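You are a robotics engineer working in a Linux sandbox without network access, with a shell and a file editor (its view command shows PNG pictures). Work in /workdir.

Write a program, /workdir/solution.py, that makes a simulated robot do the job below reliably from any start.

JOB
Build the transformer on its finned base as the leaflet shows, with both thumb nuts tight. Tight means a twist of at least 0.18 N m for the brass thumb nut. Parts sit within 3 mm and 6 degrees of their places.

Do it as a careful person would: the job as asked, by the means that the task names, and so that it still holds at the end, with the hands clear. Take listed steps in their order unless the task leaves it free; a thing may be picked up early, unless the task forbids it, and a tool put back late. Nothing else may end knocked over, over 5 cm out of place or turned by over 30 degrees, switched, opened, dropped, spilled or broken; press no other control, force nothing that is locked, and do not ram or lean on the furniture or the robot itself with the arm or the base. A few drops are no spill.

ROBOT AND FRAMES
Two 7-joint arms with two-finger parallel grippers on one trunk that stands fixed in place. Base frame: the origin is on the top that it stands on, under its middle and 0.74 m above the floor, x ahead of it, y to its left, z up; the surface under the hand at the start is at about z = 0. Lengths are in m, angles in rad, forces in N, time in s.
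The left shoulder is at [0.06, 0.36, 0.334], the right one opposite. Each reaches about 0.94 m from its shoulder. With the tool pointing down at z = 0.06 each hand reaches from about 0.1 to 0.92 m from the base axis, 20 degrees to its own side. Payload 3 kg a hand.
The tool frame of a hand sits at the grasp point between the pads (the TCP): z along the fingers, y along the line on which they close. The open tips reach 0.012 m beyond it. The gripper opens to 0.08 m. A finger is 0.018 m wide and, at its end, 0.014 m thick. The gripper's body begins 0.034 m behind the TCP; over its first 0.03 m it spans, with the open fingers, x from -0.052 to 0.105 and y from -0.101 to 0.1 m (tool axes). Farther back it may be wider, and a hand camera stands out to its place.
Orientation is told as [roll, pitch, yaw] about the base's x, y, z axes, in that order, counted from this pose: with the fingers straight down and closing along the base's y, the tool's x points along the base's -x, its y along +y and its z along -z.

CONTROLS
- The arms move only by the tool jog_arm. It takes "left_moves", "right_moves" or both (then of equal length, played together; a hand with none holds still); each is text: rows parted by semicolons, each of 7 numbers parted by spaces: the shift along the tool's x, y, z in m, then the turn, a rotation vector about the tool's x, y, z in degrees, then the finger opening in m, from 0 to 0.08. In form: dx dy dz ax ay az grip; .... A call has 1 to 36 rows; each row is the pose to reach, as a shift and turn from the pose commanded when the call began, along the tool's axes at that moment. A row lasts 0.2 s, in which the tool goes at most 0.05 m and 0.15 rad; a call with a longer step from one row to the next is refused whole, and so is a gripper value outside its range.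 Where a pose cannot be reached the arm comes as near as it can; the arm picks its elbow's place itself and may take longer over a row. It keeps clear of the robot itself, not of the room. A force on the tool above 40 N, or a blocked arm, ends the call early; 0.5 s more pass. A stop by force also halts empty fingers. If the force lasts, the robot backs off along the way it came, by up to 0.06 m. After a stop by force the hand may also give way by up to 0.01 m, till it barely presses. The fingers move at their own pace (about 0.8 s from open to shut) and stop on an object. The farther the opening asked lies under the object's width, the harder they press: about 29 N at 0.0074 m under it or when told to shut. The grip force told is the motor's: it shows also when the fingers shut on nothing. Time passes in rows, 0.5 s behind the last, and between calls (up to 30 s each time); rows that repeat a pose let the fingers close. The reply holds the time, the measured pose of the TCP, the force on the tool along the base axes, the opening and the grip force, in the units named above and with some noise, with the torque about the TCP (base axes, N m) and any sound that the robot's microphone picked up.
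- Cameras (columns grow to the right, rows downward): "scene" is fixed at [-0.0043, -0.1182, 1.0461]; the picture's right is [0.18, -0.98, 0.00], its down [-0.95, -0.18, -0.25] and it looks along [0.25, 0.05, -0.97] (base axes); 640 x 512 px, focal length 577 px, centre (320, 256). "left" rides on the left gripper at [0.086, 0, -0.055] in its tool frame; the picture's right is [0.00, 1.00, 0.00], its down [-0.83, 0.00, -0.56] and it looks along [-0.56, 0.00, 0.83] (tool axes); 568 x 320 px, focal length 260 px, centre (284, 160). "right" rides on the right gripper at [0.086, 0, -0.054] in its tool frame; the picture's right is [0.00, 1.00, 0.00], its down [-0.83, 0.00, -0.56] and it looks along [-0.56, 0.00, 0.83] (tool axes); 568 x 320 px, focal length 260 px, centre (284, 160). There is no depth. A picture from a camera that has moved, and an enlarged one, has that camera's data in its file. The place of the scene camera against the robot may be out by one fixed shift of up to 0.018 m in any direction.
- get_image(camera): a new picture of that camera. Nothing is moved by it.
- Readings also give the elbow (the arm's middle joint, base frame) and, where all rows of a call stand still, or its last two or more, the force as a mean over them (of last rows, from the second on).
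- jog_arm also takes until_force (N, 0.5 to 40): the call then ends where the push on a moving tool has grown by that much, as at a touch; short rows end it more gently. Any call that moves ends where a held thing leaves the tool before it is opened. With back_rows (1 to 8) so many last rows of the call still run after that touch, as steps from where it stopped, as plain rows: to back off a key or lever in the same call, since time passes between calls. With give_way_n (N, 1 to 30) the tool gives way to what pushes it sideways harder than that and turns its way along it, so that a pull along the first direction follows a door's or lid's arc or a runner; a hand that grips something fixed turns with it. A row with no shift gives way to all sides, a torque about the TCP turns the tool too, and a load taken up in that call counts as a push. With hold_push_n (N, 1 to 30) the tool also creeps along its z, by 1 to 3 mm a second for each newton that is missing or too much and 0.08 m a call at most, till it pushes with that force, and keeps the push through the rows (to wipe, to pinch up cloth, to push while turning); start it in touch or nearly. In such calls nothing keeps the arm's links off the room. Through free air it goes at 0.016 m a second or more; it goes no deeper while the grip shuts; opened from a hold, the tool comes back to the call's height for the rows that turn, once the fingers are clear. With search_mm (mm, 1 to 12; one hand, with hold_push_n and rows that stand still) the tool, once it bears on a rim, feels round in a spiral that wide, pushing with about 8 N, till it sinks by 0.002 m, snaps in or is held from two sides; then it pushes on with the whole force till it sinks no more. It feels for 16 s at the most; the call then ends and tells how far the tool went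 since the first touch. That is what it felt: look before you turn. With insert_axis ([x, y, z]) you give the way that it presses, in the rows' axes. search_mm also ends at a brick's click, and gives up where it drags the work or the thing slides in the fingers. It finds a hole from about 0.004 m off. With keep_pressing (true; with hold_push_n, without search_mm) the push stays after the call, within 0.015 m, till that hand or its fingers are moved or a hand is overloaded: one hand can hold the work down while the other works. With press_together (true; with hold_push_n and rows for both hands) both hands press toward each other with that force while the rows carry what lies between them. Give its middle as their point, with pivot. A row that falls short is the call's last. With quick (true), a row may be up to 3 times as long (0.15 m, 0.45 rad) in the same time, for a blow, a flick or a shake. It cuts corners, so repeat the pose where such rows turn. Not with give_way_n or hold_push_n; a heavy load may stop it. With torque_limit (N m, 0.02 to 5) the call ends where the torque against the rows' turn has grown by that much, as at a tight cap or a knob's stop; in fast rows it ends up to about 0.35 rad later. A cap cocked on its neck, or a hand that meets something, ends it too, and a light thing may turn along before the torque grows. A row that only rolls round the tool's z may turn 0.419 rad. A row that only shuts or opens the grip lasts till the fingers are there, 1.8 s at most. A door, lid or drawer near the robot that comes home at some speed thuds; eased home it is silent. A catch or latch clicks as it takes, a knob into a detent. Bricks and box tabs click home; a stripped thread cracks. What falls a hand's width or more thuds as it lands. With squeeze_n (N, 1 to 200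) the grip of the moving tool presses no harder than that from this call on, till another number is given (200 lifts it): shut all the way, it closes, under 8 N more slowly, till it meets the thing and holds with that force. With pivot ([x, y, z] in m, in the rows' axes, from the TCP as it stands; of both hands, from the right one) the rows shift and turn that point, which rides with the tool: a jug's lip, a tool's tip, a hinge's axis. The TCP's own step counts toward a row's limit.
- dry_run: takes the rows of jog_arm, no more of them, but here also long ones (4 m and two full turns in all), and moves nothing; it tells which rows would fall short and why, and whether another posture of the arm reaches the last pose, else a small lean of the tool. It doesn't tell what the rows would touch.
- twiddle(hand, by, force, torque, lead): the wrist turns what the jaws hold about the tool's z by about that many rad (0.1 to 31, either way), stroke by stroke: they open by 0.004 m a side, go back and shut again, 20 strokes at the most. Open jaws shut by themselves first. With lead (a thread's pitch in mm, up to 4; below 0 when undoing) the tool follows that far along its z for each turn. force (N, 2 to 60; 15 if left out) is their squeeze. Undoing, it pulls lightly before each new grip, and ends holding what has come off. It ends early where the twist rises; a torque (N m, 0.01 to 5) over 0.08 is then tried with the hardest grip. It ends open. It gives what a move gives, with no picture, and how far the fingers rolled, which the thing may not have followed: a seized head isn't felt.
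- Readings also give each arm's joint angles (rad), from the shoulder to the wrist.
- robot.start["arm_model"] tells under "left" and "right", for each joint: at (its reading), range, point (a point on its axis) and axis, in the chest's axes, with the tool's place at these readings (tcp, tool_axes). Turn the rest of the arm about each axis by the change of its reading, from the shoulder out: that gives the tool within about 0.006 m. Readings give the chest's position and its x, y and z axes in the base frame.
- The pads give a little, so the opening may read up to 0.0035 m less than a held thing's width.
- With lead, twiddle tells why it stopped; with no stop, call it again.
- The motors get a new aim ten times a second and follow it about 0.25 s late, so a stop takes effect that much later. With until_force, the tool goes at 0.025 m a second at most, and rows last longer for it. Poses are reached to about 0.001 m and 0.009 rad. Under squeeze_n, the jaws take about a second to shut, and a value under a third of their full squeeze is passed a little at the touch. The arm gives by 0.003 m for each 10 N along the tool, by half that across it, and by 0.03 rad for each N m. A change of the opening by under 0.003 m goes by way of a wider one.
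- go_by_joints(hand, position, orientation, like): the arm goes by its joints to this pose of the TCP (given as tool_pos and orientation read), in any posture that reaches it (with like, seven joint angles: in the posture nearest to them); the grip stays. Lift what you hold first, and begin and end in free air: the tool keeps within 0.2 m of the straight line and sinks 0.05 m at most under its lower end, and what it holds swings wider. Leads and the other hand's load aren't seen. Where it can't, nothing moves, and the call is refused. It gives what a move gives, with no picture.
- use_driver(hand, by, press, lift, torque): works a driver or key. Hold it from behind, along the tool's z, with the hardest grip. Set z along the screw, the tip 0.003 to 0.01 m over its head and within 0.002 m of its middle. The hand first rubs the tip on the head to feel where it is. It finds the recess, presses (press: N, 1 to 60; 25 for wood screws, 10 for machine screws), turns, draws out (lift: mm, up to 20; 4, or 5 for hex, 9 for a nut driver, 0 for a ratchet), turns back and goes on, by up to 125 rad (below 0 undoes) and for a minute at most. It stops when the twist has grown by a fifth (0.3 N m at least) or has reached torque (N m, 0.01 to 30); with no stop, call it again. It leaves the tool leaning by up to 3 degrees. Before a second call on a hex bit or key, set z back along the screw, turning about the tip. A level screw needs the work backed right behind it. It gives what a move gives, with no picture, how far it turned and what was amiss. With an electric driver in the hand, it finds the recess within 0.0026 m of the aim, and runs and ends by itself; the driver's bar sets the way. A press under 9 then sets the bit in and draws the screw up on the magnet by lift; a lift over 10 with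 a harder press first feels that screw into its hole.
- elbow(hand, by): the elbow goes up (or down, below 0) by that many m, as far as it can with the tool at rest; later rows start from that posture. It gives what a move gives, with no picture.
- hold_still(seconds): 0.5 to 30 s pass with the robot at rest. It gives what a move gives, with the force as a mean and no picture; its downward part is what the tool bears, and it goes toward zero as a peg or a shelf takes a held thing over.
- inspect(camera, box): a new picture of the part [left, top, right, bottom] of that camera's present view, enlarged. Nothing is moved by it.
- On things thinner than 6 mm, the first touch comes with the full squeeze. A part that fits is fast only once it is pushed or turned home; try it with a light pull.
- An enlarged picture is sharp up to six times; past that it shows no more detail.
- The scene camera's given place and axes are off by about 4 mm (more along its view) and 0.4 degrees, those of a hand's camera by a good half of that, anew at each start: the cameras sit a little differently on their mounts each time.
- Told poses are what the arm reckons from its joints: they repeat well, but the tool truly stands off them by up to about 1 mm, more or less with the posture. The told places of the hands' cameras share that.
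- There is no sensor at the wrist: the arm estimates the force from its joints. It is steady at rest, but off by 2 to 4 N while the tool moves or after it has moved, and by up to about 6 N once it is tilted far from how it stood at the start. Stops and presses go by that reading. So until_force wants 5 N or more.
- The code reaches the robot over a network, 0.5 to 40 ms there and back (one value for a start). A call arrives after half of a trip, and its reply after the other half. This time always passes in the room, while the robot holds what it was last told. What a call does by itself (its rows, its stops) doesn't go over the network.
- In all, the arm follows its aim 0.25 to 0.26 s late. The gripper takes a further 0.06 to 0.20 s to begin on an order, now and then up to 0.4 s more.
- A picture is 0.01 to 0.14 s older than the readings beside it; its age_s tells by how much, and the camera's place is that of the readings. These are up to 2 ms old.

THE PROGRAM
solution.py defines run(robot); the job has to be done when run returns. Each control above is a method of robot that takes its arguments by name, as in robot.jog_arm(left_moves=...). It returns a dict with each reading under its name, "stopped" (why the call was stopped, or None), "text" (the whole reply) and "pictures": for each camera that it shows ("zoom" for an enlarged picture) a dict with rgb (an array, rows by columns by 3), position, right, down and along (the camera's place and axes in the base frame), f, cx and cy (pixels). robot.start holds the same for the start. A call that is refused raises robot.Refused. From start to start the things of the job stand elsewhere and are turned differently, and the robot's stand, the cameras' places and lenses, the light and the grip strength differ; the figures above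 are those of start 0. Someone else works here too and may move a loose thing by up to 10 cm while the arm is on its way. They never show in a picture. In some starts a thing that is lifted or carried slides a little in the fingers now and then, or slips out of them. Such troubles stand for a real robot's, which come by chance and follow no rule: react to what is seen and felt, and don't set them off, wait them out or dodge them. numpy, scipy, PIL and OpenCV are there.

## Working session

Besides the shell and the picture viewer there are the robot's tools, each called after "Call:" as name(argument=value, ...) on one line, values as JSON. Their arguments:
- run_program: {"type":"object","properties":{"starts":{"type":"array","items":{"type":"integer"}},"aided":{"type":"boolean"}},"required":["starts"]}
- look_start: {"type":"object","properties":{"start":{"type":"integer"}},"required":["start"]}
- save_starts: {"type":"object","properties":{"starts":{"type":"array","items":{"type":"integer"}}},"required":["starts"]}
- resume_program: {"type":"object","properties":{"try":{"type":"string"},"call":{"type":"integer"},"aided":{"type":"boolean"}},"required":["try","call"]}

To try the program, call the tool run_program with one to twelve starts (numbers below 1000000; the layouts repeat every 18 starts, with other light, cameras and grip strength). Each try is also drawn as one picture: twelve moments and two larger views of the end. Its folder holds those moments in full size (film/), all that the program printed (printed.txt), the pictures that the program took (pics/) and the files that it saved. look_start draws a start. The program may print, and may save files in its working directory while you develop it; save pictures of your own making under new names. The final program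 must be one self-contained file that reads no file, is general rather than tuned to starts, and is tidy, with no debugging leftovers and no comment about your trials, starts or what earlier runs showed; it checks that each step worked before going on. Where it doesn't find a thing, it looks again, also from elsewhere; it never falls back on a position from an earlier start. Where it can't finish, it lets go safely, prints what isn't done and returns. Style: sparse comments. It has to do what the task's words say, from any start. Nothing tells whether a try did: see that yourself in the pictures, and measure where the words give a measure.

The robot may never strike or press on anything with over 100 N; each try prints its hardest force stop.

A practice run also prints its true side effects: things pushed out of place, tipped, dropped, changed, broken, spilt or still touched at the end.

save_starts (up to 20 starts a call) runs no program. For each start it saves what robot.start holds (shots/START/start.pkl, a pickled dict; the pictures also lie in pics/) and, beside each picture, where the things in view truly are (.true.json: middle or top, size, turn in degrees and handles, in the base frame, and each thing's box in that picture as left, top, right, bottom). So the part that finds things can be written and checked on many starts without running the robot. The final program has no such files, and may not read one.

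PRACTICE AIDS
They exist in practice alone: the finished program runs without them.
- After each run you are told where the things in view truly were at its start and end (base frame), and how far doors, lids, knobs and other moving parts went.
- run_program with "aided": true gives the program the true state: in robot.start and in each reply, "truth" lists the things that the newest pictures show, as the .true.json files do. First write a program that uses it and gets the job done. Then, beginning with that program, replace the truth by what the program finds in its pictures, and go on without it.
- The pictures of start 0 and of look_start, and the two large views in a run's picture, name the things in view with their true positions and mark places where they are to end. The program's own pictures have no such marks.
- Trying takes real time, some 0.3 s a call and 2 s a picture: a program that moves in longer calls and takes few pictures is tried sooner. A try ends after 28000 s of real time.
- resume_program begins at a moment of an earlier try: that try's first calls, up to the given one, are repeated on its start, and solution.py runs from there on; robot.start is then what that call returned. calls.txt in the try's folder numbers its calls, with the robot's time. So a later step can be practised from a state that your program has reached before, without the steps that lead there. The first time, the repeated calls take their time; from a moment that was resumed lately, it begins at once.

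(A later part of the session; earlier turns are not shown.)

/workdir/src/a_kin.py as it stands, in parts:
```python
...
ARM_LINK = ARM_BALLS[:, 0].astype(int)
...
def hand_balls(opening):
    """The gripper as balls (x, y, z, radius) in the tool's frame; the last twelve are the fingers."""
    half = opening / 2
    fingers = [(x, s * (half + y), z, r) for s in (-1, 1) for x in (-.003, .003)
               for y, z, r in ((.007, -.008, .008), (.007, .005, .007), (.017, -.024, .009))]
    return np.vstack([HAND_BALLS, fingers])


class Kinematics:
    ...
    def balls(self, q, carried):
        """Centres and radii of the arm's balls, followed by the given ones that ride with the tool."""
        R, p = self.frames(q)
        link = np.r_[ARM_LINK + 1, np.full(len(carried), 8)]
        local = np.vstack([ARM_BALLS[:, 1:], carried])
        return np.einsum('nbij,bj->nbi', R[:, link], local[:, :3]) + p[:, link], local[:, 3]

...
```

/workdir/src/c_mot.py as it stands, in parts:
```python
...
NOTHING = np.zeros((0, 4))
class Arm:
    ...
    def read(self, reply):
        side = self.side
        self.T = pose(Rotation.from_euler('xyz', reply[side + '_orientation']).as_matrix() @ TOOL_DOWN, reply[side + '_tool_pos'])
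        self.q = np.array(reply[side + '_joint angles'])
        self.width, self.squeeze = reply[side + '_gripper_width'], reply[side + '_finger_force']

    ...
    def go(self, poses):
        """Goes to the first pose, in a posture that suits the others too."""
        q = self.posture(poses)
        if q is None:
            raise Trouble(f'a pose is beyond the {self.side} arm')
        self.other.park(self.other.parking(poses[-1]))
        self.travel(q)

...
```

View /workdir/my/a.png

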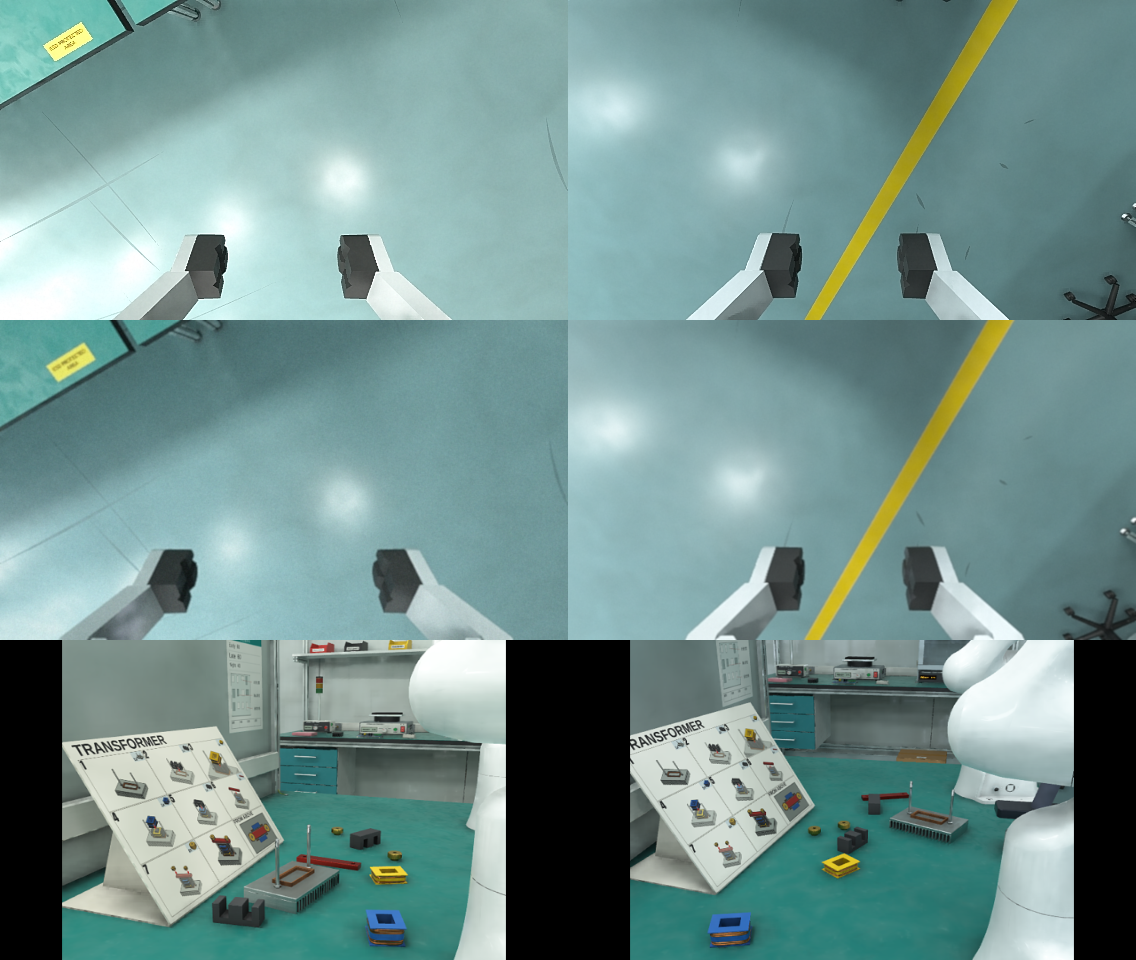

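```bash
cd /workdir && cat > my/k6.py <<'EOF'
exec(open('my/k4.py').read().rsplit("if __name__",1)[0])
def feats(K,q):
    c,r=K.balls(q,NOTHING); c=c[0]
    D=np.linalg.norm(c[:,None]-c,axis=2)-r[:,None]-r
    return 'L4-L1',(D[np.ix_(ARM_LINK==4,ARM_LINK==1)].min(1)*1e3).round(),'L4-L0 %d'%(D[np.ix_(ARM_LINK==4,ARM_LINK==0)].min()*1e3),'L5-L1 %d'%(D[np.ix_(ARM_LINK==5,ARM_LINK==1)].min()*1e3),'L5-L0 %d'%(D[np.ix_(ARM_LINK==5,ARM_LINK==0)].min()*1e3)
def footgap(o):
    c,r=o['K'].balls(o['q'],hand_balls(o['w'])); c=c[0]; n=len(ARM_LINK)
    return ((np.linalg.norm(c[n:,None]-c[:11],axis=2)-r[n:,None]-r[:11]).min()*1e3).round()
for o in sorted(rows,key=lambda o:o['q'][2]*o['K'].mirror):
    if o['kind']=='own' and o['q'][3]>2.8: print(o['side'][0],(o['q']*o['K'].sign).round(2),'foot',footgap(o),*feats(o['K'],o['q']),'LIMIT' if 'its end' in o['txt'][0] else '')
K={o['side']:o['K'] for o in rows}
print('accepted')
L=[l.split() for r in ('2','9') for l in open('runs/037_start%s/go.txt'%r)]
for l in L:
    q=np.array([float(x) for x in l[2:9]])+np.array([float(x) for x in l[10:17]])
    if q[3]>2.81: print(l[1][0],(q*K[l[1]].sign).round(2),*feats(K[l[1]],q))
print('refused')
for r in ('2','9'):
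  for l in open('runs/037_start%s/dev.txt'%r):
    if 'REFUSED' in l:
        s='left' if 'left' in l else 'right'; q=np.array([float(x) for x in l.split('like [')[1].split(']')[0].split()])
        print(s[0],(q*K[s].sign).round(2),*feats(K[s],q))
EOF
OMP_NUM_THREADS=1 python3 my/k6.py | cut -c1-170 | awk 'NR<=48 || /refused/ {p=1} {if (NR<=48) print; else a[NR]=$0} END {for (i=49;i<=NR;i++) if (i>NR-16 || i%3==0) print a[i]}'
```

```text
l [ 0.5  -0.49 -2.2  -3.03 -0.56 -0.6   0.72] foot 36.0 L4-L1 [ 69.  65.  84. 102. 101. 112.] L4-L0 7 L5-L1 124 L5-L0 44 
l [ 0.68 -0.6  -2.14 -3.03 -1.01 -0.62  1.01] foot 36.0 L4-L1 [ 69.  49.  57.  66.  70. 103.] L4-L0 -26 L5-L1 124 L5-L0 41 
l [ 0.33 -0.5  -2.13 -3.03 -1.04 -0.54  0.98] foot 37.0 L4-L1 [ 69.  48.  55.  64.  69. 102.] L4-L0 -28 L5-L1 124 L5-L0 44 
l [ 0.25 -0.45 -1.96 -3.03 -0.94 -0.6   0.79] foot 38.0 L4-L1 [ 69.  51.  60.  71.  75. 106.] L4-L0 -25 L5-L1 126 L5-L0 42 
l [ 1.28  1.52 -1.23 -2.84  1.54 -1.61  2.07] foot 132.0 L4-L1 [ 97. 164. 220. 249. 268. 219.] L4-L0 125 L5-L1 191 L5-L0 101 
l [ 1.59  1.5  -1.18 -2.84  1.49 -1.6  -1.09] foot 68.0 L4-L1 [ 96. 163. 219. 248. 267. 218.] L4-L0 126 L5-L1 189 L5-L0 101 
l [ 0.85  1.67 -1.16 -2.85  1.56 -1.72 -1.21] foot 77.0 L4-L1 [ 95. 162. 218. 247. 264. 215.] L4-L0 124 L5-L1 187 L5-L0 100 
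l [ 0.78  1.39 -1.16 -2.85  1.33 -1.68 -0.97] foot 35.0 L4-L1 [ 95. 161. 216. 245. 262. 214.] L4-L0 125 L5-L1 186 L5-L0 100 
l [ 1.56  1.13 -1.15 -2.84  1.25 -1.57 -0.75] foot 35.0 L4-L1 [ 96. 161. 216. 245. 262. 215.] L4-L0 126 L5-L1 188 L5-L0 101 
l [ 1.23  1.07 -1.12 -2.84  1.34 -1.67 -0.55] foot 27.0 L4-L1 [ 96. 161. 217. 246. 263. 215.] L4-L0 126 L5-L1 187 L5-L0 102 
l [ 1.43  1.67 -1.1  -2.85  1.51 -1.81 -1.15] foot 49.0 L4-L1 [ 94. 161. 217. 246. 261. 212.] L4-L0 120 L5-L1 184 L5-L0 100 
l [ 1.4   0.85 -1.08 -2.85  1.1  -1.33 -0.63] foot 34.0 L4-L1 [ 95. 158. 211. 240. 255. 210.] L4-L0 127 L5-L1 185 L5-L0 102 
l [ 1.24  0.78 -1.07 -2.85  1.04 -1.32 -0.58] foot 30.0 L4-L1 [ 95. 156. 210. 238. 252. 209.] L4-L0 127 L5-L1 184 L5-L0 102 
l [ 0.71  1.12 -1.03 -2.85  1.01 -1.26 -1.05] foot 30.0 L4-L1 [ 95. 157. 210. 238. 252. 209.] L4-L0 120 L5-L1 185 L5-L0 98 
l [-0.04  0.33 -0.98 -2.97  0.55 -0.77 -0.39] foot 34.0 L4-L1 [ 78. 123. 167. 194. 190. 159.] L4-L0 91 L5-L1 144 L5-L0 70 
l [ 0.6   0.62 -0.95 -2.84  1.18 -1.29 -0.32] foot 39.0 L4-L1 [ 97. 161. 216. 245. 259. 213.] L4-L0 133 L5-L1 187 L5-L0 112 
l [ 1.    0.53 -0.94 -3.    0.5  -0.7  -0.69] foot 25.0 L4-L1 [ 75. 117. 160. 186. 179. 150.] L4-L0 73 L5-L1 136 L5-L0 57 
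l [ 0.82  0.54 -0.91 -2.89  0.54 -0.94 -0.54] foot 36.0 L4-L1 [ 89. 138. 182. 209. 214. 184.] L4-L0 112 L5-L1 169 L5-L0 95 
l [ 0.19  0.42 -0.89 -2.95  0.65 -0.75 -0.49] foot 33.0 L4-L1 [ 81. 131. 176. 203. 202. 168.] L4-L0 99 L5-L1 151 L5-L0 79 
l [-0.17  0.52 -0.87 -2.86  0.7  -1.08 -0.43] foot 32.0 L4-L1 [ 94. 147. 196. 224. 232. 197.] L4-L0 128 L5-L1 179 L5-L0 108 
r [ 1.1   0.27 -0.87 -3.04  0.7  -0.48 -3.63] foot 80.0 L4-L1 [ 69. 116. 161. 186. 176. 140.] L4-L0 76 L5-L1 122 L5-L0 53 LIMIT
l [ 0.05  0.54 -0.85 -2.89  0.57 -0.89 -0.54] foot 36.0 L4-L1 [ 90. 139. 184. 211. 215. 185.] L4-L0 114 L5-L1 169 L5-L0 96 
r [ 1.48  0.24 -0.79 -3.03  0.6  -0.48 -0.39] foot 32.0 L4-L1 [ 69. 113. 157. 179. 169. 137.] L4-L0 79 L5-L1 121 L5-L0 58 
l [ 0.88  0.23 -0.78 -3.03  0.42 -0.5  -0.35] foot 33.0 L4-L1 [ 69. 107. 148. 167. 158. 132.] L4-L0 75 L5-L1 121 L5-L0 58 
l [-0.22  0.28 -0.75 -2.96  0.72 -0.86 -0.24] foot 32.0 L4-L1 [ 80. 132. 178. 205. 200. 165.] L4-L0 108 L5-L1 146 L5-L0 85 
l [-0.1   0.25 -0.61 -2.97  0.74 -0.81 -0.19] foot 27.0 L4-L1 [ 78. 129. 175. 201. 192. 156.] L4-L0 108 L5-L1 138 L5-L0 84 
l [-0.5   0.4  -0.59 -2.82  0.63 -1.08 -0.23] foot 33.0 L4-L1 [ 99. 151. 200. 228. 235. 203.] L4-L0 151 L5-L1 187 L5-L0 132 
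l [-0.57  0.24 -0.57 -2.99  0.74 -0.69 -0.22] foot 38.0 L4-L1 [ 75. 126. 172. 195. 186. 150.] L4-L0 104 L5-L1 131 L5-L0 80 
l [-0.08  0.43 -0.55 -2.82  0.5  -1.06 -0.26] foot 31.0 L4-L1 [100. 148. 195. 222. 228. 201.] L4-L0 151 L5-L1 188 L5-L0 134 
l [-0.04  0.43 -0.53 -2.83  0.33 -1.02 -0.26] foot 31.0 L4-L1 [ 98. 140. 182. 209. 211. 191.] L4-L0 142 L5-L1 182 L5-L0 129 
l [ 0.46  0.42 -0.52 -2.85  0.31 -0.98 -0.26] foot 25.0 L4-L1 [ 94. 136. 177. 204. 203. 183.] L4-L0 135 L5-L1 175 L5-L0 121 
l [ 1.02  0.42 -0.51 -2.85  0.07 -0.94 -0.24] foot 21.0 L4-L1 [ 95. 127. 163. 187. 187. 177.] L4-L0 129 L5-L1 175 L5-L0 122 
l [-0.39  0.13 -0.38 -3.03  0.73 -0.52  3.06] foot 72.0 L4-L1 [ 70. 118. 163. 178. 168. 132.] L4-L0 105 L5-L1 114 L5-L0 80 
l [ 0.26  0.14 -0.34 -3.03  1.05 -0.55  3.05] foot 46.0 L4-L1 [ 69. 125. 174. 191. 180. 137.] L4-L0 109 L5-L1 113 L5-L0 80 
l [ 0.19  0.34  0.06 -2.88 -0.24 -0.9   0.05] foot 19.0 L4-L1 [ 91. 108. 122. 129. 133. 145.] L4-L0 123 L5-L1 153 L5-L0 127 
r [ 0.18  0.19  0.13 -2.98  0.34 -0.75  0.01] foot 34.0 L4-L1 [ 77. 113. 138. 144. 139. 128.] L4-L0 119 L5-L1 119 L5-L0 107 
r [-0.55  0.36  0.27 -2.86  0.12 -0.92  0.1 ] foot 21.0 L4-L1 [ 94. 124. 145. 152. 152. 150.] L4-L0 143 L5-L1 152 L5-L0 135 
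r [-0.11  0.38  0.34 -2.86 -0.25 -0.96  0.16] foot 27.0 L4-L1 [ 94. 105. 116. 116. 120. 135.] L4-L0 134 L5-L1 148 L5-L0 137 
r [-0.04  0.38  0.48 -2.88 -0.14 -0.87  0.22] foot 28.0 L4-L1 [ 91.  99. 112. 109. 111. 120.] L4-L0 130 L5-L1 130 L5-L0 129 
r [ 0.01  0.4   0.5  -2.86 -0.44 -0.96  0.26] foot 28.0 L4-L1 [ 94.  90.  95.  89.  95. 119.] L4-L0 124 L5-L1 136 L5-L0 138 
l [-1.8   0.49  0.62 -2.86 -2.35 -0.04  0.4 ] foot 42.0 L4-L1 [ 93.  85.  90. 100. 103. 114.] L4-L0 71 L5-L1 50 L5-L0 96 
l [-0.36  0.37  0.65 -2.81  2.37  0.12 -1.18] foot 40.0 L4-L1 [100. 154. 196. 217. 209. 164.] L4-L0 181 L5-L1 101 L5-L0 103 
r [-0.96  0.29  0.67 -2.97 -0.16 -0.7   0.28] foot 35.0 L4-L1 [78. 72. 78. 69. 70. 78.] L4-L0 109 L5-L1 88 L5-L0 108 
r [ 0.4   0.44  0.69 -2.83 -0.6  -1.08  0.29] foot 31.0 L4-L1 [ 98.  84.  85.  75.  84. 112.] L4-L0 127 L5-L1 132 L5-L0 152 
r [ 0.2   0.5   0.69 -2.83 -0.46 -1.06  0.37] foot 31.0 L4-L1 [ 98.  89.  94.  86.  93. 115.] L4-L0 136 L5-L1 132 L5-L0 147 
r [-0.72  0.47  0.76 -2.87 -0.67 -0.97  0.4 ] foot 34.0 L4-L1 [92. 70. 66. 53. 62. 93.] L4-L0 109 L5-L1 114 L5-L0 135 
r [ 0.04  0.35  0.8  -2.94 -0.75 -0.82  0.34] foot 38.0 L4-L1 [83. 52. 43. 26. 36. 69.] L4-L0 87 L5-L1 91 L5-L0 121 
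r [-0.72  0.58  0.83 -2.85 -0.68 -1.02  0.51] foot 34.0 L4-L1 [95. 72. 68. 56. 65. 95.] L4-L0 115 L5-L1 115 L5-L0 140 
r [-0.89  0.37  0.92 -2.95 -0.63 -0.79  0.41] foot 33.0 L4-L1 [81. 50. 42. 26. 33. 59.] L4-L0 95 L5-L1 79 L5-L0 118 
r [-1.18  1.24  0.96 -2.85 -1.11 -1.28  1.17] foot 23.0 L4-L1 [95. 57. 44. 27. 41. 83.] L4-L0 86 L5-L1 109 L5-L0 118 
l [-2.52  0.36  1.06 -3.03 -0.87 -0.68  3.64] foot 56.0 L4-L1 [ 66.  23.   7. -19.  -5.  26.] L4-L0 57 L5-L1 48 L5-L0 95 LIMIT
r [-0.54  1.3   1.16 -2.84 -1.35 -1.65  0.84] foot 34.0 L4-L1 [96. 50. 34. 14. 31. 74.] L4-L0 92 L5-L1 100 L5-L0 147 
r [-1.04  1.64  1.17 -2.84 -1.54 -1.9   0.89] foot 49.0 L4-L1 [96. 50. 35. 15. 31. 74.] L4-L0 80 L5-L1 100 L5-L0 152 
r [-0.95  1.68  1.19 -2.84 -1.49 -1.98  0.91] foot 49.0 L4-L1 [97. 51. 35. 15. 32. 76.] L4-L0 87 L5-L1 102 L5-L0 157 
l [-2.17 -1.5   1.94 -2.82  1.38 -1.73 -0.99] foot 59.0 L4-L1 [100. 145. 186. 195. 185. 136.] L4-L0 177 L5-L1 108 L5-L0 163 
r [-0.98 -0.72  1.99 -3.03  1.22 -0.79 -1.09] foot 35.0 L4-L1 [ 63.  98. 127. 131. 119.  71.] L4-L0 111 L5-L1 44 L5-L0 88 
r [-1.72 -0.75  2.09 -2.87  0.99 -1.16 -0.66] foot 32.0 L4-L1 [ 93. 134. 174. 182. 172. 125.] L4-L0 158 L5-L1 99 L5-L0 139 
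r [-1.88 -0.62  2.12 -2.88  1.   -1.19 -0.47] foot 28.0 L4-L1 [ 91. 131. 172. 179. 169. 122.] L4-L0 158 L5-L1 95 L5-L0 137 
r [-1.77 -0.17  2.68 -3.04 -0.71 -0.56 -0.04] foot 41.0 L4-L1 [69. 59. 69. 65. 66. 79.] L4-L0 46 L5-L1 85 L5-L0 91 
r [-0.4   0.01  1.26 -2.89  0.06 -1.07 -0.04] L4-L1 [ 86.  88. 100.  98.  95.  84.] L4-L0 171 L5-L1 83 L5-L0 167
r [-1.38  0.92  1.52 -2.85 -1.01 -1.25  0.75] L4-L1 [91. 53. 41. 25. 37. 69.] L4-L0 118 L5-L1 91 L5-L0 183
r [ 0.48  0.26  0.67 -2.84 -1.   -2.37  0.29] L4-L1 [ 96.  70.  61.  49.  62. 104.] L4-L0 103 L5-L1 129 L5-L0 130
r [-1.6   0.4   1.35 -2.82 -0.26 -1.13  0.42] L4-L1 [97. 88. 96. 92. 93. 96.] L4-L0 178 L5-L1 102 L5-L0 186
l [ 0.68  0.85 -1.44 -2.85 -2.38 -0.04  0.67] L4-L1 [ 95.  92. 108. 131. 144. 170.] L4-L0 42 L5-L1 126 L5-L0 41
r [-0.82  0.8   1.43 -2.84 -0.96 -0.72  1.62] L4-L1 [93. 56. 45. 30. 41. 73.] L4-L0 124 L5-L1 95 L5-L0 179
l [ 1.21  1.18 -1.43 -2.84  1.01 -1.41 -1.06] L4-L1 [ 96. 158. 211. 240. 259. 215.] L4-L0 119 L5-L1 191 L5-L0 95
l [-1.77 -0.76  1.34 -2.86  0.61 -1.25  0.97] L4-L1 [ 90. 116. 142. 146. 138. 106.] L4-L0 183 L5-L1 90 L5-L0 184
l [-2.21 -1.14  1.58 -2.84  1.23 -1.62  2.73] L4-L1 [ 93. 134. 170. 177. 168. 120.] L4-L0 187 L5-L1 94 L5-L0 191
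l [ 0.63  0.94 -1.34 -2.83 -2.25 -0.19  0.6 ] L4-L1 [ 98.  91. 104. 128. 143. 174.] L4-L0 36 L5-L1 144 L5-L0 61
l [ 0.18  0.12 -1.17 -2.84 -0.96 -0.87 -0.36] L4-L1 [ 96.  87.  99. 120. 132. 167.] L4-L0 52 L5-L1 189 L5-L0 101
refused
r [-0.8   1.02  1.56 -2.83 -1.14 -1.38 -2.58] L4-L1 [94. 54. 40. 23. 37. 73.] L4-L0 117 L5-L1 97 L5-L0 194
r [-0.48  1.    1.52 -2.84 -1.13 -1.56  0.45] L4-L1 [93. 52. 38. 20. 34. 70.] L4-L0 114 L5-L1 94 L5-L0 187
r [-1.91  1.13  1.5  -2.83 -1.14 -1.43 -2.34] L4-L1 [95. 54. 39. 22. 36. 73.] L4-L0 117 L5-L1 97 L5-L0 189
r [-0.94  1.14  1.57 -2.83 -1.21 -1.51  0.53] L4-L1 [94. 52. 37. 20. 34. 72.] L4-L0 113 L5-L1 97 L5-L0 194
r [-1.52  1.11  1.57 -2.82 -1.21 -1.53  0.45] L4-L1 [96. 55. 40. 23. 37. 75.] L4-L0 116 L5-L1 100 L5-L0 197
r [-0.86  1.01  1.54 -2.82 -1.25 -1.67  0.21] L4-L1 [96. 54. 38. 20. 35. 75.] L4-L0 115 L5-L1 100 L5-L0 196
r [-0.61  1.26  1.49 -2.84 -1.24 -1.46  0.93] L4-L1 [93. 50. 33. 14. 29. 69.] L4-L0 109 L5-L1 94 L5-L0 186
r [-1.47  1.28  1.5  -2.82 -1.15 -1.44 -2.02] L4-L1 [96. 56. 41. 25. 39. 76.] L4-L0 119 L5-L1 100 L5-L0 194
r [-1.76 -0.3   0.   -2.05  0.   -1.6   0.  ] L4-L1 [185. 228. 279. 319. 363. 357.] L4-L0 294 L5-L1 356 L5-L0 398
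l [-0.75  0.39 -0.72 -2.46  0.4  -0.25  0.43] L4-L1 [144. 194. 248. 284. 314. 294.] L4-L0 207 L5-L1 284 L5-L0 242
l [ 0.58  1.16 -1.5  -2.84  1.21 -1.78 -0.45] L4-L1 [ 96. 161. 216. 245. 264. 218.] L4-L0 120 L5-L1 191 L5-L0 94
l [ 0.8   1.52 -1.45 -2.83  1.21 -1.77  2.1 ] L4-L1 [ 98. 162. 218. 247. 266. 221.] L4-L0 123 L5-L1 194 L5-L0 97
l [ 0.57  1.   -1.54 -2.83  1.19 -1.4  -0.45] L4-L1 [ 98. 162. 217. 246. 266. 221.] L4-L0 122 L5-L1 194 L5-L0 97
l [ 0.99  0.99 -1.54 -2.83  1.19 -1.49 -0.37] L4-L1 [ 98. 162. 217. 246. 266. 221.] L4-L0 122 L5-L1 194 L5-L0 97
r [ 0.76  1.17  0.89 -1.12 -0.56 -1.08 -1.48] L4-L1 [230. 275. 331. 378. 436. 440.] L4-L0 386 L5-L1 444 L5-L0 583
```

```bash
cd /workdir && cat mk.sh && wc -l src/*.py && cat src/a_kin.py
```

```text
#!/bin/bash
cd /workdir; cat src/[a-z]_*.py "$@" > solution.py; python3 -m py_compile solution.py && python3 -c "import solution"; rm -rf go.txt dev.txt fits.pkl __pycache__
  223 src/a_kin.py
  273 src/b_vis.py
  260 src/c_mot.py
  141 src/d_find.py
  192 src/e_cell.py
  291 src/f_plan.py
  418 src/g_job.py
 1798 total
"""Builds the transformer: lower core, yellow coil, blue coil, upper core, clamp bar, two thumb nuts."""
import cv2
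import numpy as np
from scipy.linalg import block_diag
from scipy.spatial.transform import Rotation

PI = np.pi
UP = np.array([0.0, 0.0, 1.0])
TOOL_DOWN = np.diag([-1.0, 1.0, -1.0])
CAMERA_AT = np.array([0.0858, 0.0, -0.055])
CAMERA_AXES = np.array([[0, 1, 0], [-0.8271, 0, -0.5621], [-0.5621, 0, 0.8271]]).T


class Trouble(Exception):
    """A step that did not work out."""


# ---------------------------------------------------------------- geometry

def unit(v):
    return v / np.maximum(np.linalg.norm(v, axis=-1, keepdims=True), 1e-12)


def dot(a, b):
    return np.sum(a * b, axis=-1)


def turn(vector):
    return Rotation.from_rotvec(vector).as_matrix()


def pose(R=np.eye(3), p=(0, 0, 0)):
    T = np.eye(4)
    T[:3, :3], T[:3, 3] = R, p
    return T


def shift(x=0.0, y=0.0, z=0.0):
    return pose(p=(x, y, z))


def spin(x=0.0, y=0.0, z=0.0):
    return pose(turn([x, y, z]))


def flat(x, y, yaw, z=0.0):
    return pose(turn([0, 0, yaw]), (x, y, z))


def inv(T):
    return pose(T[:3, :3].T, -T[:3, :3].T @ T[:3, 3])


def apply(T, points):
    return np.asarray(points) @ T[:3, :3].T + T[:3, 3]


def rotvec(T):
    return Rotation.from_matrix(T[:3, :3]).as_rotvec()


def righting(v):
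    """The rotation vector that sets a direction upright."""
    return unit(np.cross(v, UP)) * np.arccos(np.clip(v[2], -1, 1))


def tool_pose(point, yaw, pitch=0.0, roll=0.0):
    """Tool at a point. A positive pitch raises the camera's side; roll leans it along the closing line."""
    return pose(turn([0, 0, yaw]) @ TOOL_DOWN, point) @ spin(y=pitch) @ spin(x=roll)


def box(T, lo, hi):
    lo, hi = np.array(lo, float), np.array(hi, float)
    return T @ shift(*(lo + hi) / 2), (hi - lo) / 2


def moved(T, boxes):
    return [(T @ S, half) for S, half in boxes]


def box_distance(points, boxes):
    best = np.full(points.shape[:-1], 1.0)
    for T, half in boxes:
        d = np.abs((points - T[:3, 3]) @ T[:3, :3]) - half
        outside = np.maximum(d, 0)
        best = np.minimum(best, np.sqrt(dot(outside, outside)) + np.minimum(d.max(-1), 0))
    return best


# ---------------------------------------------------------------- arm model

UPPER_ARM, FOREARM, ELBOW_OFFSET, WRIST_OFFSET, HAND_LENGTH = 0.316, 0.384, 0.0825, 0.088, 0.207
LINKS = [(0, 0, 0), (0, 0, -1), (0, UPPER_ARM, 1), (ELBOW_OFFSET, 0, 1), (-ELBOW_OFFSET, FOREARM, -1),
         (0, 0, 1), (WRIST_OFFSET, 0, 1)]
# link (-1 is the foot), centre and radius
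ARM_BALLS = np.array([
    (-1, 0, 0, -.32, .078), (-1, 0, 0, -.28, .068), (-1, 0, 0, -.23, .062), (-1, -.08, .04, -.31, .06),
    (-1, -.08, -.04, -.31, .06), (-1, -.07, 0, -.26, .06),
    (0, 0, 0, -.17, .058), (0, 0, -.005, -.12, .058), (0, 0, -.045, -.07, .056), (0, 0, -.075, 0, .058),
    (0, 0, -.025, 0, .06),
    (1, 0, 0, .025, .06), (1, 0, 0, .075, .058), (1, 0, -.07, .045, .056), (1, 0, -.12, 0, .057), (1, 0, -.17, 0, .057),
    (2, 0, 0, -.1, .058), (2, .035, .02, -.05, .055), (2, .08, .06, 0, .054), (2, .08, .02, 0, .054),
    (3, 0, 0, .02, .054), (3, 0, 0, .06, .054), (3, -.05, .04, .025, .055), (3, -.08, .095, 0, .056),
    (4, 0, 0, -.23, .055), (4, 0, .045, -.18, .045), (4, 0, .075, -.13, .032), (4, 0, .087, -.08, .032),
    (4, 0, .082, 0, .05), (4, 0, .03, 0, .05),
    (5, 0, 0, .0, .05), (5, .045, 0, 0, .045), (5, .088, .038, 0, .046), (5, .088, -.015, 0, .046),
    (6, 0, 0, .07, .046)])
ARM_LINK = ARM_BALLS[:, 0].astype(int)
HAND_BALLS = np.array(
    [(0, y, -.054, .022) for y in np.linspace(-.081, .081, 9)]
    + [(0, y, -.085, .026) for y in np.linspace(-.076, .076, 7)]
    + [(-.04, y, z, .014) for y in (-.007, .007) for z in (-.055, -.072)]
    + [(.045, 0, -.082, .012), (.065, 0, -.073, .012), (.092, 0, -.06, .023)])


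def hand_balls(opening):
    """The gripper as balls (x, y, z, radius) in the tool's frame; the last twelve are the fingers."""
    half = opening / 2
    fingers = [(x, s * (half + y), z, r) for s in (-1, 1) for x in (-.003, .003)
               for y, z, r in ((.007, -.008, .008), (.007, .005, .007), (.017, -.024, .009))]
    return np.vstack([HAND_BALLS, fingers])


class Kinematics:
    def __init__(self, start, side):
        model = start['arm_model'][side]
        self.mirror = 1.0 if side == 'right' else -1.0
        self.shoulder = np.array(start['chest position']) + model['point'][1]
        self.low, self.high = np.array(model['range']).T
        self.sign = np.array([self.mirror, 1, self.mirror, -1, self.mirror, -1, self.mirror])
        self.zero = np.array([0, 0, 0, 0, 0, PI, 0])

    def frames(self, q):
        """Axes and origins of the foot, the seven links and the tool, for rows of joint readings."""
        angles = np.atleast_2d(q) * self.sign + self.zero
        n = len(angles)
        x, y, z = (np.tile(e, (n, 1)) for e in np.eye(3))
        p = np.tile(self.shoulder, (n, 1))
        axes, origins = [np.stack([x, y, z], -1)], [p]
        for (a, d, twist), angle in zip(LINKS, angles.T):
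            p = p + a * x
            if twist:
                y, z = twist * z, -twist * y
            c, s = np.cos(angle)[:, None], np.sin(angle)[:, None]
            x, y = c * x + s * y, c * y - s * x
            p = p + d * z
            axes.append(np.stack([x, y, z], -1))
            origins.append(p)
        axes.append(np.stack([-x, -y, z], -1))
        origins.append(p + HAND_LENGTH * z)
        return np.stack(axes, 1), np.stack(origins, 1)

    def tool(self, q):
        R, p = self.frames(q)
        return pose(R[0, -1], p[0, -1])

    def balls(self, q, carried):
        """Centres and radii of the arm's balls, followed by the given ones that ride with the tool."""
        R, p = self.frames(q)
        link = np.r_[ARM_LINK + 1, np.full(len(carried), 8)]
        local = np.vstack([ARM_BALLS[:, 1:], carried])
        return np.einsum('nbij,bj->nbi', R[:, link], local[:, :3]) + p[:, link], local[:, 3]

    def postures(self, T, count=72):
        """Joint readings that give the pose, sampled over the last joint's range."""
        last = np.linspace(self.low[6] + .03, self.high[6] - .03, count) * self.mirror
        x6 = -np.cos(last)[:, None] * T[:3, 0] + np.sin(last)[:, None] * T[:3, 1]
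        z6 = np.cross(T[:3, 2], x6)
        reach = T[:3, 3] - HAND_LENGTH * T[:3, 2] - WRIST_OFFSET * x6 - self.shoulder
        distance, w = np.linalg.norm(reach, axis=1), unit(reach)
        e = ELBOW_OFFSET
        a, b = UPPER_ARM * FOREARM - e * e, -e * (UPPER_ARM + FOREARM)
        found = []
        with np.errstate(invalid='ignore', divide='ignore'):
            bend = (distance ** 2 - UPPER_ARM ** 2 - FOREARM ** 2 - 2 * e * e) / (2 * np.hypot(a, b))
            q4 = np.arctan2(b, a) - np.arccos(bend)
            c, s = np.cos(q4)[:, None], np.sin(q4)[:, None]
            wx = (e - e * c - FOREARM * s) / distance[:, None]
            wz = (UPPER_ARM - e * s + FOREARM * c) / distance[:, None]
            along = dot(w, z6)[:, None]
            e1 = unit(z6 - along * w)
            k = (c * wz - s * wx) / (s * wz + c * wx) * along / np.sqrt(1 - along ** 2)
            for swing in (1, -1):
                n = k * e1 + swing * np.sqrt(1 - k * k) * np.cross(w, e1)
                x3, z3 = wx * w + wz * n, wz * w - wx * n
                x4, z5 = c * x3 + s * z3, c * z3 - s * x3
                x5 = np.cross(z5, z6)
                q5 = np.arctan2(-dot(x5, np.cross(x4, z5)), dot(x5, x4))
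                q6 = np.arctan2(dot(x6, z5), dot(x6, x5))
                for lean in (1, -1):
                    q1, q2 = np.arctan2(lean * z3[:, 1], lean * z3[:, 0]), lean * np.arccos(z3[:, 2])
                    x2 = np.c_[np.cos(q1) * np.cos(q2), np.sin(q1) * np.cos(q2), -np.sin(q2)]
                    q3 = np.arctan2(x3[:, 1] * np.cos(q1) - x3[:, 0] * np.sin(q1), dot(x3, x2))
                    found.append(np.c_[q1, q2, q3, q4, q5, (q6 + 1) % (2 * PI) - 1, last])
            q = (np.vstack(found) - self.zero) * self.sign
            return q[self.slack(q) > .025]

    def slack(self, q):
        return np.minimum(q - self.low, self.high - q).min(-1)


POST = [box(np.eye(4), (-.11, -.027, .074), (.08, .027, .102)), box(np.eye(4), (-.045, -.045, 0), (.045, .045, .07)),
        box(np.eye(4), (-.022, -.022, 0), (.022, .022, 1.0))]
BEHIND_POST = [box(np.eye(4), (-1, -.01, 0), (0, .01, 1.0)), box(np.eye(4), (-1, -.2, .98), (.08, .06, 2))]


def ball_gap(a, ra, b, rb):
    d2 = dot(a, a)[..., :, None] + dot(b, b)[..., None, :] - 2 * a @ np.swapaxes(b, -1, -2)
    return (np.sqrt(np.maximum(d2, 0)) - ra[:, None] - rb).min((-1, -2))


def body_gap(centres, radii, other):
    """Spare distance of an arm (rows of balls) from itself, the post and the other arm."""
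    link = np.r_[ARM_LINK, np.full(len(radii) - len(ARM_LINK), 7)]
    forearm = np.zeros(len(link), bool)
    forearm[np.flatnonzero(link == 4)[:3]] = True
    pairs = [(link >= 4, link == -1, .04), (link >= 4, link == 0, .03), (link >= 5, link == 1, .028),
             (link == 7, forearm, .025)]
    gaps = [ball_gap(centres[:, a], radii[a], centres[:, b], radii[b]) - margin for a, b, margin in pairs]
    moving = link >= 1
    gaps.append((box_distance(centres[:, moving], POST + BEHIND_POST) - radii[moving]).min(1) - .004)
    gaps.append(ball_gap(centres[:, moving], radii[moving], *other) - .047)
    return np.min(gaps, 0)
```

```bash
cd /workdir && cat src/c_mot.py
```

```text
# ---------------------------------------------------------------- motion

OPEN = 0.08
PARK = np.array([-1.3, -0.3, 0.0, 2.05, 0.0, 1.6, 0.0])
EASY = np.array([0.0, 0.0, 0.0, 2.1, 0.0, 1.0, -0.8])
TRAVEL_GAP, TRAVEL_HEIGHT, TRAVEL_FOLD = 0.025, 0.125, 2.84
NOTHING = np.zeros((0, 4))


class Arm:
    """One arm with its gripper and camera. The cell tells it what stands in the room."""

    def __init__(self, cell, side):
        self.cell, self.side = cell, side
        self.kin = Kinematics(cell.robot.start, side)
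        self.nominal_mount = pose(Rotation.from_matrix(CAMERA_AXES).as_matrix(), CAMERA_AT)
        self.mount, self.calibrated = self.nominal_mount, False
        self.grip, self.load, self.in_hand = OPEN, None, None
        self.random = np.random.default_rng(1)
        self.read(cell.robot.start)

    @property
    def other(self):
        return next(arm for arm in self.cell.arms if arm is not self)

    @property
    def busy(self):
        return np.abs(self.q - PARK)[1:].max() > .3

    def read(self, reply):
        side = self.side
        self.T = pose(Rotation.from_euler('xyz', reply[side + '_orientation']).as_matrix() @ TOOL_DOWN, reply[side + '_tool_pos'])
        self.q = np.array(reply[side + '_joint angles'])
        self.width, self.squeeze = reply[side + '_gripper_width'], reply[side + '_finger_force']

    def act(self, control, **arguments):
        reply = getattr(self.cell.robot, control)(**arguments)
        for arm in self.cell.arms:
            arm.read(reply)
        return reply

    # ---- clearance

    def carried(self):
        load = NOTHING if self.load is None else self.load.shape.balls(self.in_hand)
        return np.vstack([hand_balls(self.width), load])

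    def bulk(self, q=None):
        centres, radii = self.kin.balls(self.q if q is None else q, self.carried())
        return centres[0], radii

    def gaps(self, q, boxes, carried, other):
        """For rows of joint angles: the distance to the things in the room, the height, and the spare distance to the robot."""
        centres, radii = self.kin.balls(q, carried)
        first = np.searchsorted(ARM_LINK, 2)
        outer, r = centres[:, first:], radii[first:]
        return np.c_[(box_distance(outer, boxes) - r).min(1), (outer[..., 2] - r).min(1), body_gap(centres, radii, other)]

    def postures(self, poses, boxes):
        """Clear postures at the first pose from which the arm can jog through the others, with their ease."""
        other = self.other.bulk(self.other.parking(poses[-1]))
        start = q = ease = None
        for T in poses:
            found = self.kin.postures(T)
            if q is not None and len(found):
                apart = np.abs(found[None] - q[:, None]).max(2)
                step = np.linalg.norm(T[:3, 3] - last[:3, 3]) * 4 + np.linalg.norm(rotvec(inv(last) @ T)) * 1.5
                near = apart.min(1) < .15 + step
                found, start, ease = found[apart.argmin(1)[near]], start[near], ease[near]
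            if not len(found):
                return np.zeros((0, 7)), np.zeros(0)
            centres, radii = self.kin.balls(found, hand_balls(.05))
            links = slice(np.searchsorted(ARM_LINK, 2), len(ARM_LINK))
            room = np.minimum(box_distance(centres[:, links], boxes), centres[:, links, 2]) - radii[links]
            spare = np.minimum(body_gap(centres, radii, other), room.min(1) - .02)
            here = np.minimum(np.minimum(spare / .025, self.kin.slack(found) / .3), 1)
            here[(found[:, 3] > (TRAVEL_FOLD if q is None else 2.92)) | (found[:, 3] < .6)] = -1
            start, ease = (found, here) if q is None else (start, np.minimum(ease, here))
            q, start, ease, last = found[ease > 0], start[ease > 0], ease[ease > 0], T
            if not len(q):
                break
        return start, ease

    def posture(self, poses):
        q, ease = self.postures(poses, self.cell.obstacles())
        if not len(q):
            return None
        return q[np.argmax(ease - .06 * np.linalg.norm(q - EASY, axis=1) - .06 * np.linalg.norm(q - self.q, axis=1))]

    def roll_room(self):
        """How far back and ahead the open hand can roll."""
        angles = np.arange(-58, 59) * .1
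        q = self.q + angles[:, None] * np.eye(7)[6] * self.kin.mirror
        gaps = self.gaps(q, self.cell.furniture(), hand_balls(.04), self.other.bulk())[:, ::2] - [.012, 0]
        gaps -= np.minimum(gaps.max(0) - .002, 0)
        slack = np.minimum(q - self.kin.low, self.kin.high - q)[:, 6]
        spare = np.minimum(gaps.min(1), (slack - .2) * .05)
        room = []
        for way in (-1, 1):
            passable = np.cumprod(spare[58::way] > min(spare[58], 0) - .003)
            room.append(way * .1 * max(np.flatnonzero(passable * spare[58::way] > 0), default=0))
        return room

    # ---- long moves, by the joints

    def route(self, goal):
        """Joint angles that lead round everything to a goal, found by growing a tree of free moves from each end."""
        boxes, carried, other = self.cell.obstacles(), self.carried(), self.other.bulk()
        ends, wanted = np.array([self.q, goal]), np.array([TRAVEL_GAP, TRAVEL_HEIGHT, .01])
        lacking, tips = np.minimum(self.gaps(ends, boxes, carried, other) - wanted, 0), self.kin.frames(ends)[1][:, -1]

        def free_share(a, b):
            q = np.linspace(a, b, int(np.abs(b - a).max() / .04) + 3)
            near = np.clip(1.8 - np.linalg.norm(self.kin.frames(q)[1][:, -1:] - tips, axis=2) / .15, 0, 1)
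            least = wanted + (near[..., None] * lacking).min(1) - .002
            return np.cumprod((self.gaps(q, boxes, carried, other) >= least).all(1)).mean()

        if free_share(*ends) == 1:
            return [goal]
        low, high = self.kin.low + .12, self.kin.high - .12
        low[3], high[3] = .7, TRAVEL_FOLD - .05
        trees = [[[end]] for end in ends]
        for k in range(1500):
            centre = self.q + np.clip(self.random.uniform(-.5, 1.5), 0, 1) * (goal - self.q)
            target = np.clip(centre + self.random.normal(0, self.random.uniform(.2, min(.6 + k / 200, 1.6)), 7), low, high)
            for tree in trees[::(-1) ** k]:
                path = tree[np.argmin(np.linalg.norm(np.array([path[-1] for path in tree]) - target, axis=1))]
                share = free_share(path[-1], target)
                if share < 1:
                    target = path[-1] + .7 * share * (target - path[-1])
                    if np.abs(target - path[-1]).max() < .08:
                        break
                tree.append(path + [target])
            else:
                if share == 1:
                    return self.pull_taut(trees[0][-1] + trees[1][-1][-2::-1], free_share)[1:]
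        raise Trouble(f'no clear way for the {self.side} arm')

    def pull_taut(self, path, free_share):
        for _ in range(25 * (len(path) - 2)):
            i = self.random.integers(1, len(path) - 1)
            a, b = path[i - 1], path[i + 1]
            q = path[i] + self.random.uniform(0, 1, 7) ** 2 * ((a + b) / 2 - path[i])
            if len(path) > 3 and free_share(a, b) == 1:
                del path[i]
            elif free_share(a, q) == 1 and free_share(q, b) == 1:
                path[i] = q
        return path

    def travel(self, goal):
        for node in self.route(goal):
            hops = int(np.ceil(np.max(np.abs(node - self.q) / [.8, .8, .8, .8, 1, 1, 2])))
            for q in np.linspace(self.q, node, hops + 1)[1:]:
                self.hop(q)

    def hop(self, q):
        T = self.kin.tool(q)
        angles = Rotation.from_matrix(T[:3, :3] @ TOOL_DOWN).as_euler('xyz')
        try:
            self.expect_free(self.act('go_by_joints', hand=self.side, position=T[:3, 3].tolist(),
                                      orientation=angles.tolist(), like=q.tolist()))
        except self.cell.robot.Refused:
            for between in np.linspace(self.q, q, 4)[1:]:
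                self.move(self.kin.tool(between), .045, .02)

    def parking(self, T):
        """The posture that leaves the other hand the most room at a pose: the shoulder is narrowest from behind."""
        x, y, _ = T[:3, 3] - self.kin.shoulder
        if np.hypot(x, y) < .33:
            return np.r_[np.clip(np.arctan2(self.kin.mirror * y, x) - PI, -2.7, PARK[0]), PARK[1:]]
        return PARK if self.busy else self.q

    def park(self, q=PARK):
        if np.abs(self.q - q).max() > .15:
            self.travel(q)

    def go(self, poses):
        """Goes to the first pose, in a posture that suits the others too."""
        q = self.posture(poses)
        if q is None:
            raise Trouble(f'a pose is beyond the {self.side} arm')
        self.other.park(self.other.parking(poses[-1]))
        self.travel(q)

    def gets_to(self, T):
        try:
            self.go([T])
        except Trouble:
            return False
        return True

    # ---- short moves, in straight lines

    def rows(self, target, pace):
        change = inv(self.T) @ target
        step = np.r_[change[:3, 3], rotvec(change)]
        count = int(np.clip(np.ceil(max(np.linalg.norm(step[:3]) / pace, np.linalg.norm(step[3:]) / .13)), 1, 35))
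        step[3:] = np.degrees(step[3:])
        return '; '.join(' '.join('%.5f' % v for v in (*step * min(k / count, 1), self.grip)) for k in range(1, count + 2))

    def jog(self, target, pace=.03, **options):
        return self.act('jog_arm', **{self.side + '_moves': self.rows(target, pace)}, **options)

    def move(self, target, pace=.03, tolerance=.003):
        for _ in range(2):
            self.expect_free(self.jog(target, pace))
            if np.linalg.norm(self.T[:3, 3] - target[:3, 3]) < tolerance:
                return
        raise Trouble(f'the {self.side} arm fell short')

    def feel_to(self, target):
        """Goes gently to a pose; a touch at the very end is only the table, and the hand eases off it."""
        touched = self.jog(target, .004, until_force=8)['stopped']
        if np.linalg.norm(self.T[:3, 3] - target[:3, 3]) > .0035:
            raise Trouble(f'the {self.side} hand did not get there')
        if touched:
            self.jog(shift(z=.0015) @ self.T)

    def roll(self, angle, advance=0.0):
        """Turns the hand about its own axis and advances it along that; tells the twist against the turn."""
        shares = np.linspace(0, 1, int(abs(angle) / .4) + 2)[1:]
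        rows = ['0 0 %.5f 0 0 %.3f %.5f' % (advance * s, np.degrees(angle) * s, self.grip) for s in shares]
        reply = self.act('jog_arm', **{self.side + '_moves': '; '.join(rows)})
        self.expect_free(reply)
        return -self.T[:3, 2] @ reply[self.side + '_wrist_torque']

    def press(self, force, rows, **options):
        still = '; '.join(['0 0 0 0 0 0 %.5f' % self.grip] * rows)
        return self.act('jog_arm', **{self.side + '_moves': still}, hold_push_n=force, **options)

    def expect_free(self, reply):
        if reply['stopped']:
            raise Trouble(f'the {self.side} arm was stopped: {reply["stopped"]}')

    def set_grip(self, opening, **options):
        self.grip = float(np.clip(opening, 0, OPEN))
        return self.jog(self.T, **options)

    # ---- the camera

    def view(self, points=None):
        """A picture from this hand, enlarged round some points if any are given."""
        width, height, f = self.cell.lens[self.side]
        zoom = 1
        if points is not None:
            q = apply(inv(self.T @ self.mount), points)
            uv = np.clip(f * q[:, :2] / np.maximum(q[:, 2:], .01) + [width / 2, height / 2], 0, [width, height])
            zoom = np.clip(np.min([width, height] / (np.ptp(uv, axis=0) + 4)), 1, 6)
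        if zoom < 1.15:
            picture = self.cell.robot.get_image(camera=self.side)['pictures'][self.side]
        else:
            half = np.array([width, height]) / zoom / 2
            middle = np.clip((uv.min(0) + uv.max(0)) / 2, half, [width, height] - half)
            corners = [int(round(v)) for v in (*(middle - half), *(middle + half))]
            picture = self.cell.robot.inspect(camera=self.side, box=corners)['pictures']['zoom']
        axes = np.c_[picture['right'], picture['down'], picture['along']] @ self.nominal_mount[:3, :3].T
        holder = pose(Rotation.from_matrix(axes).as_matrix(), self.T[:3, 3])
        return View(picture, holder, self.mount, finger_boxes(holder, self.width))
```

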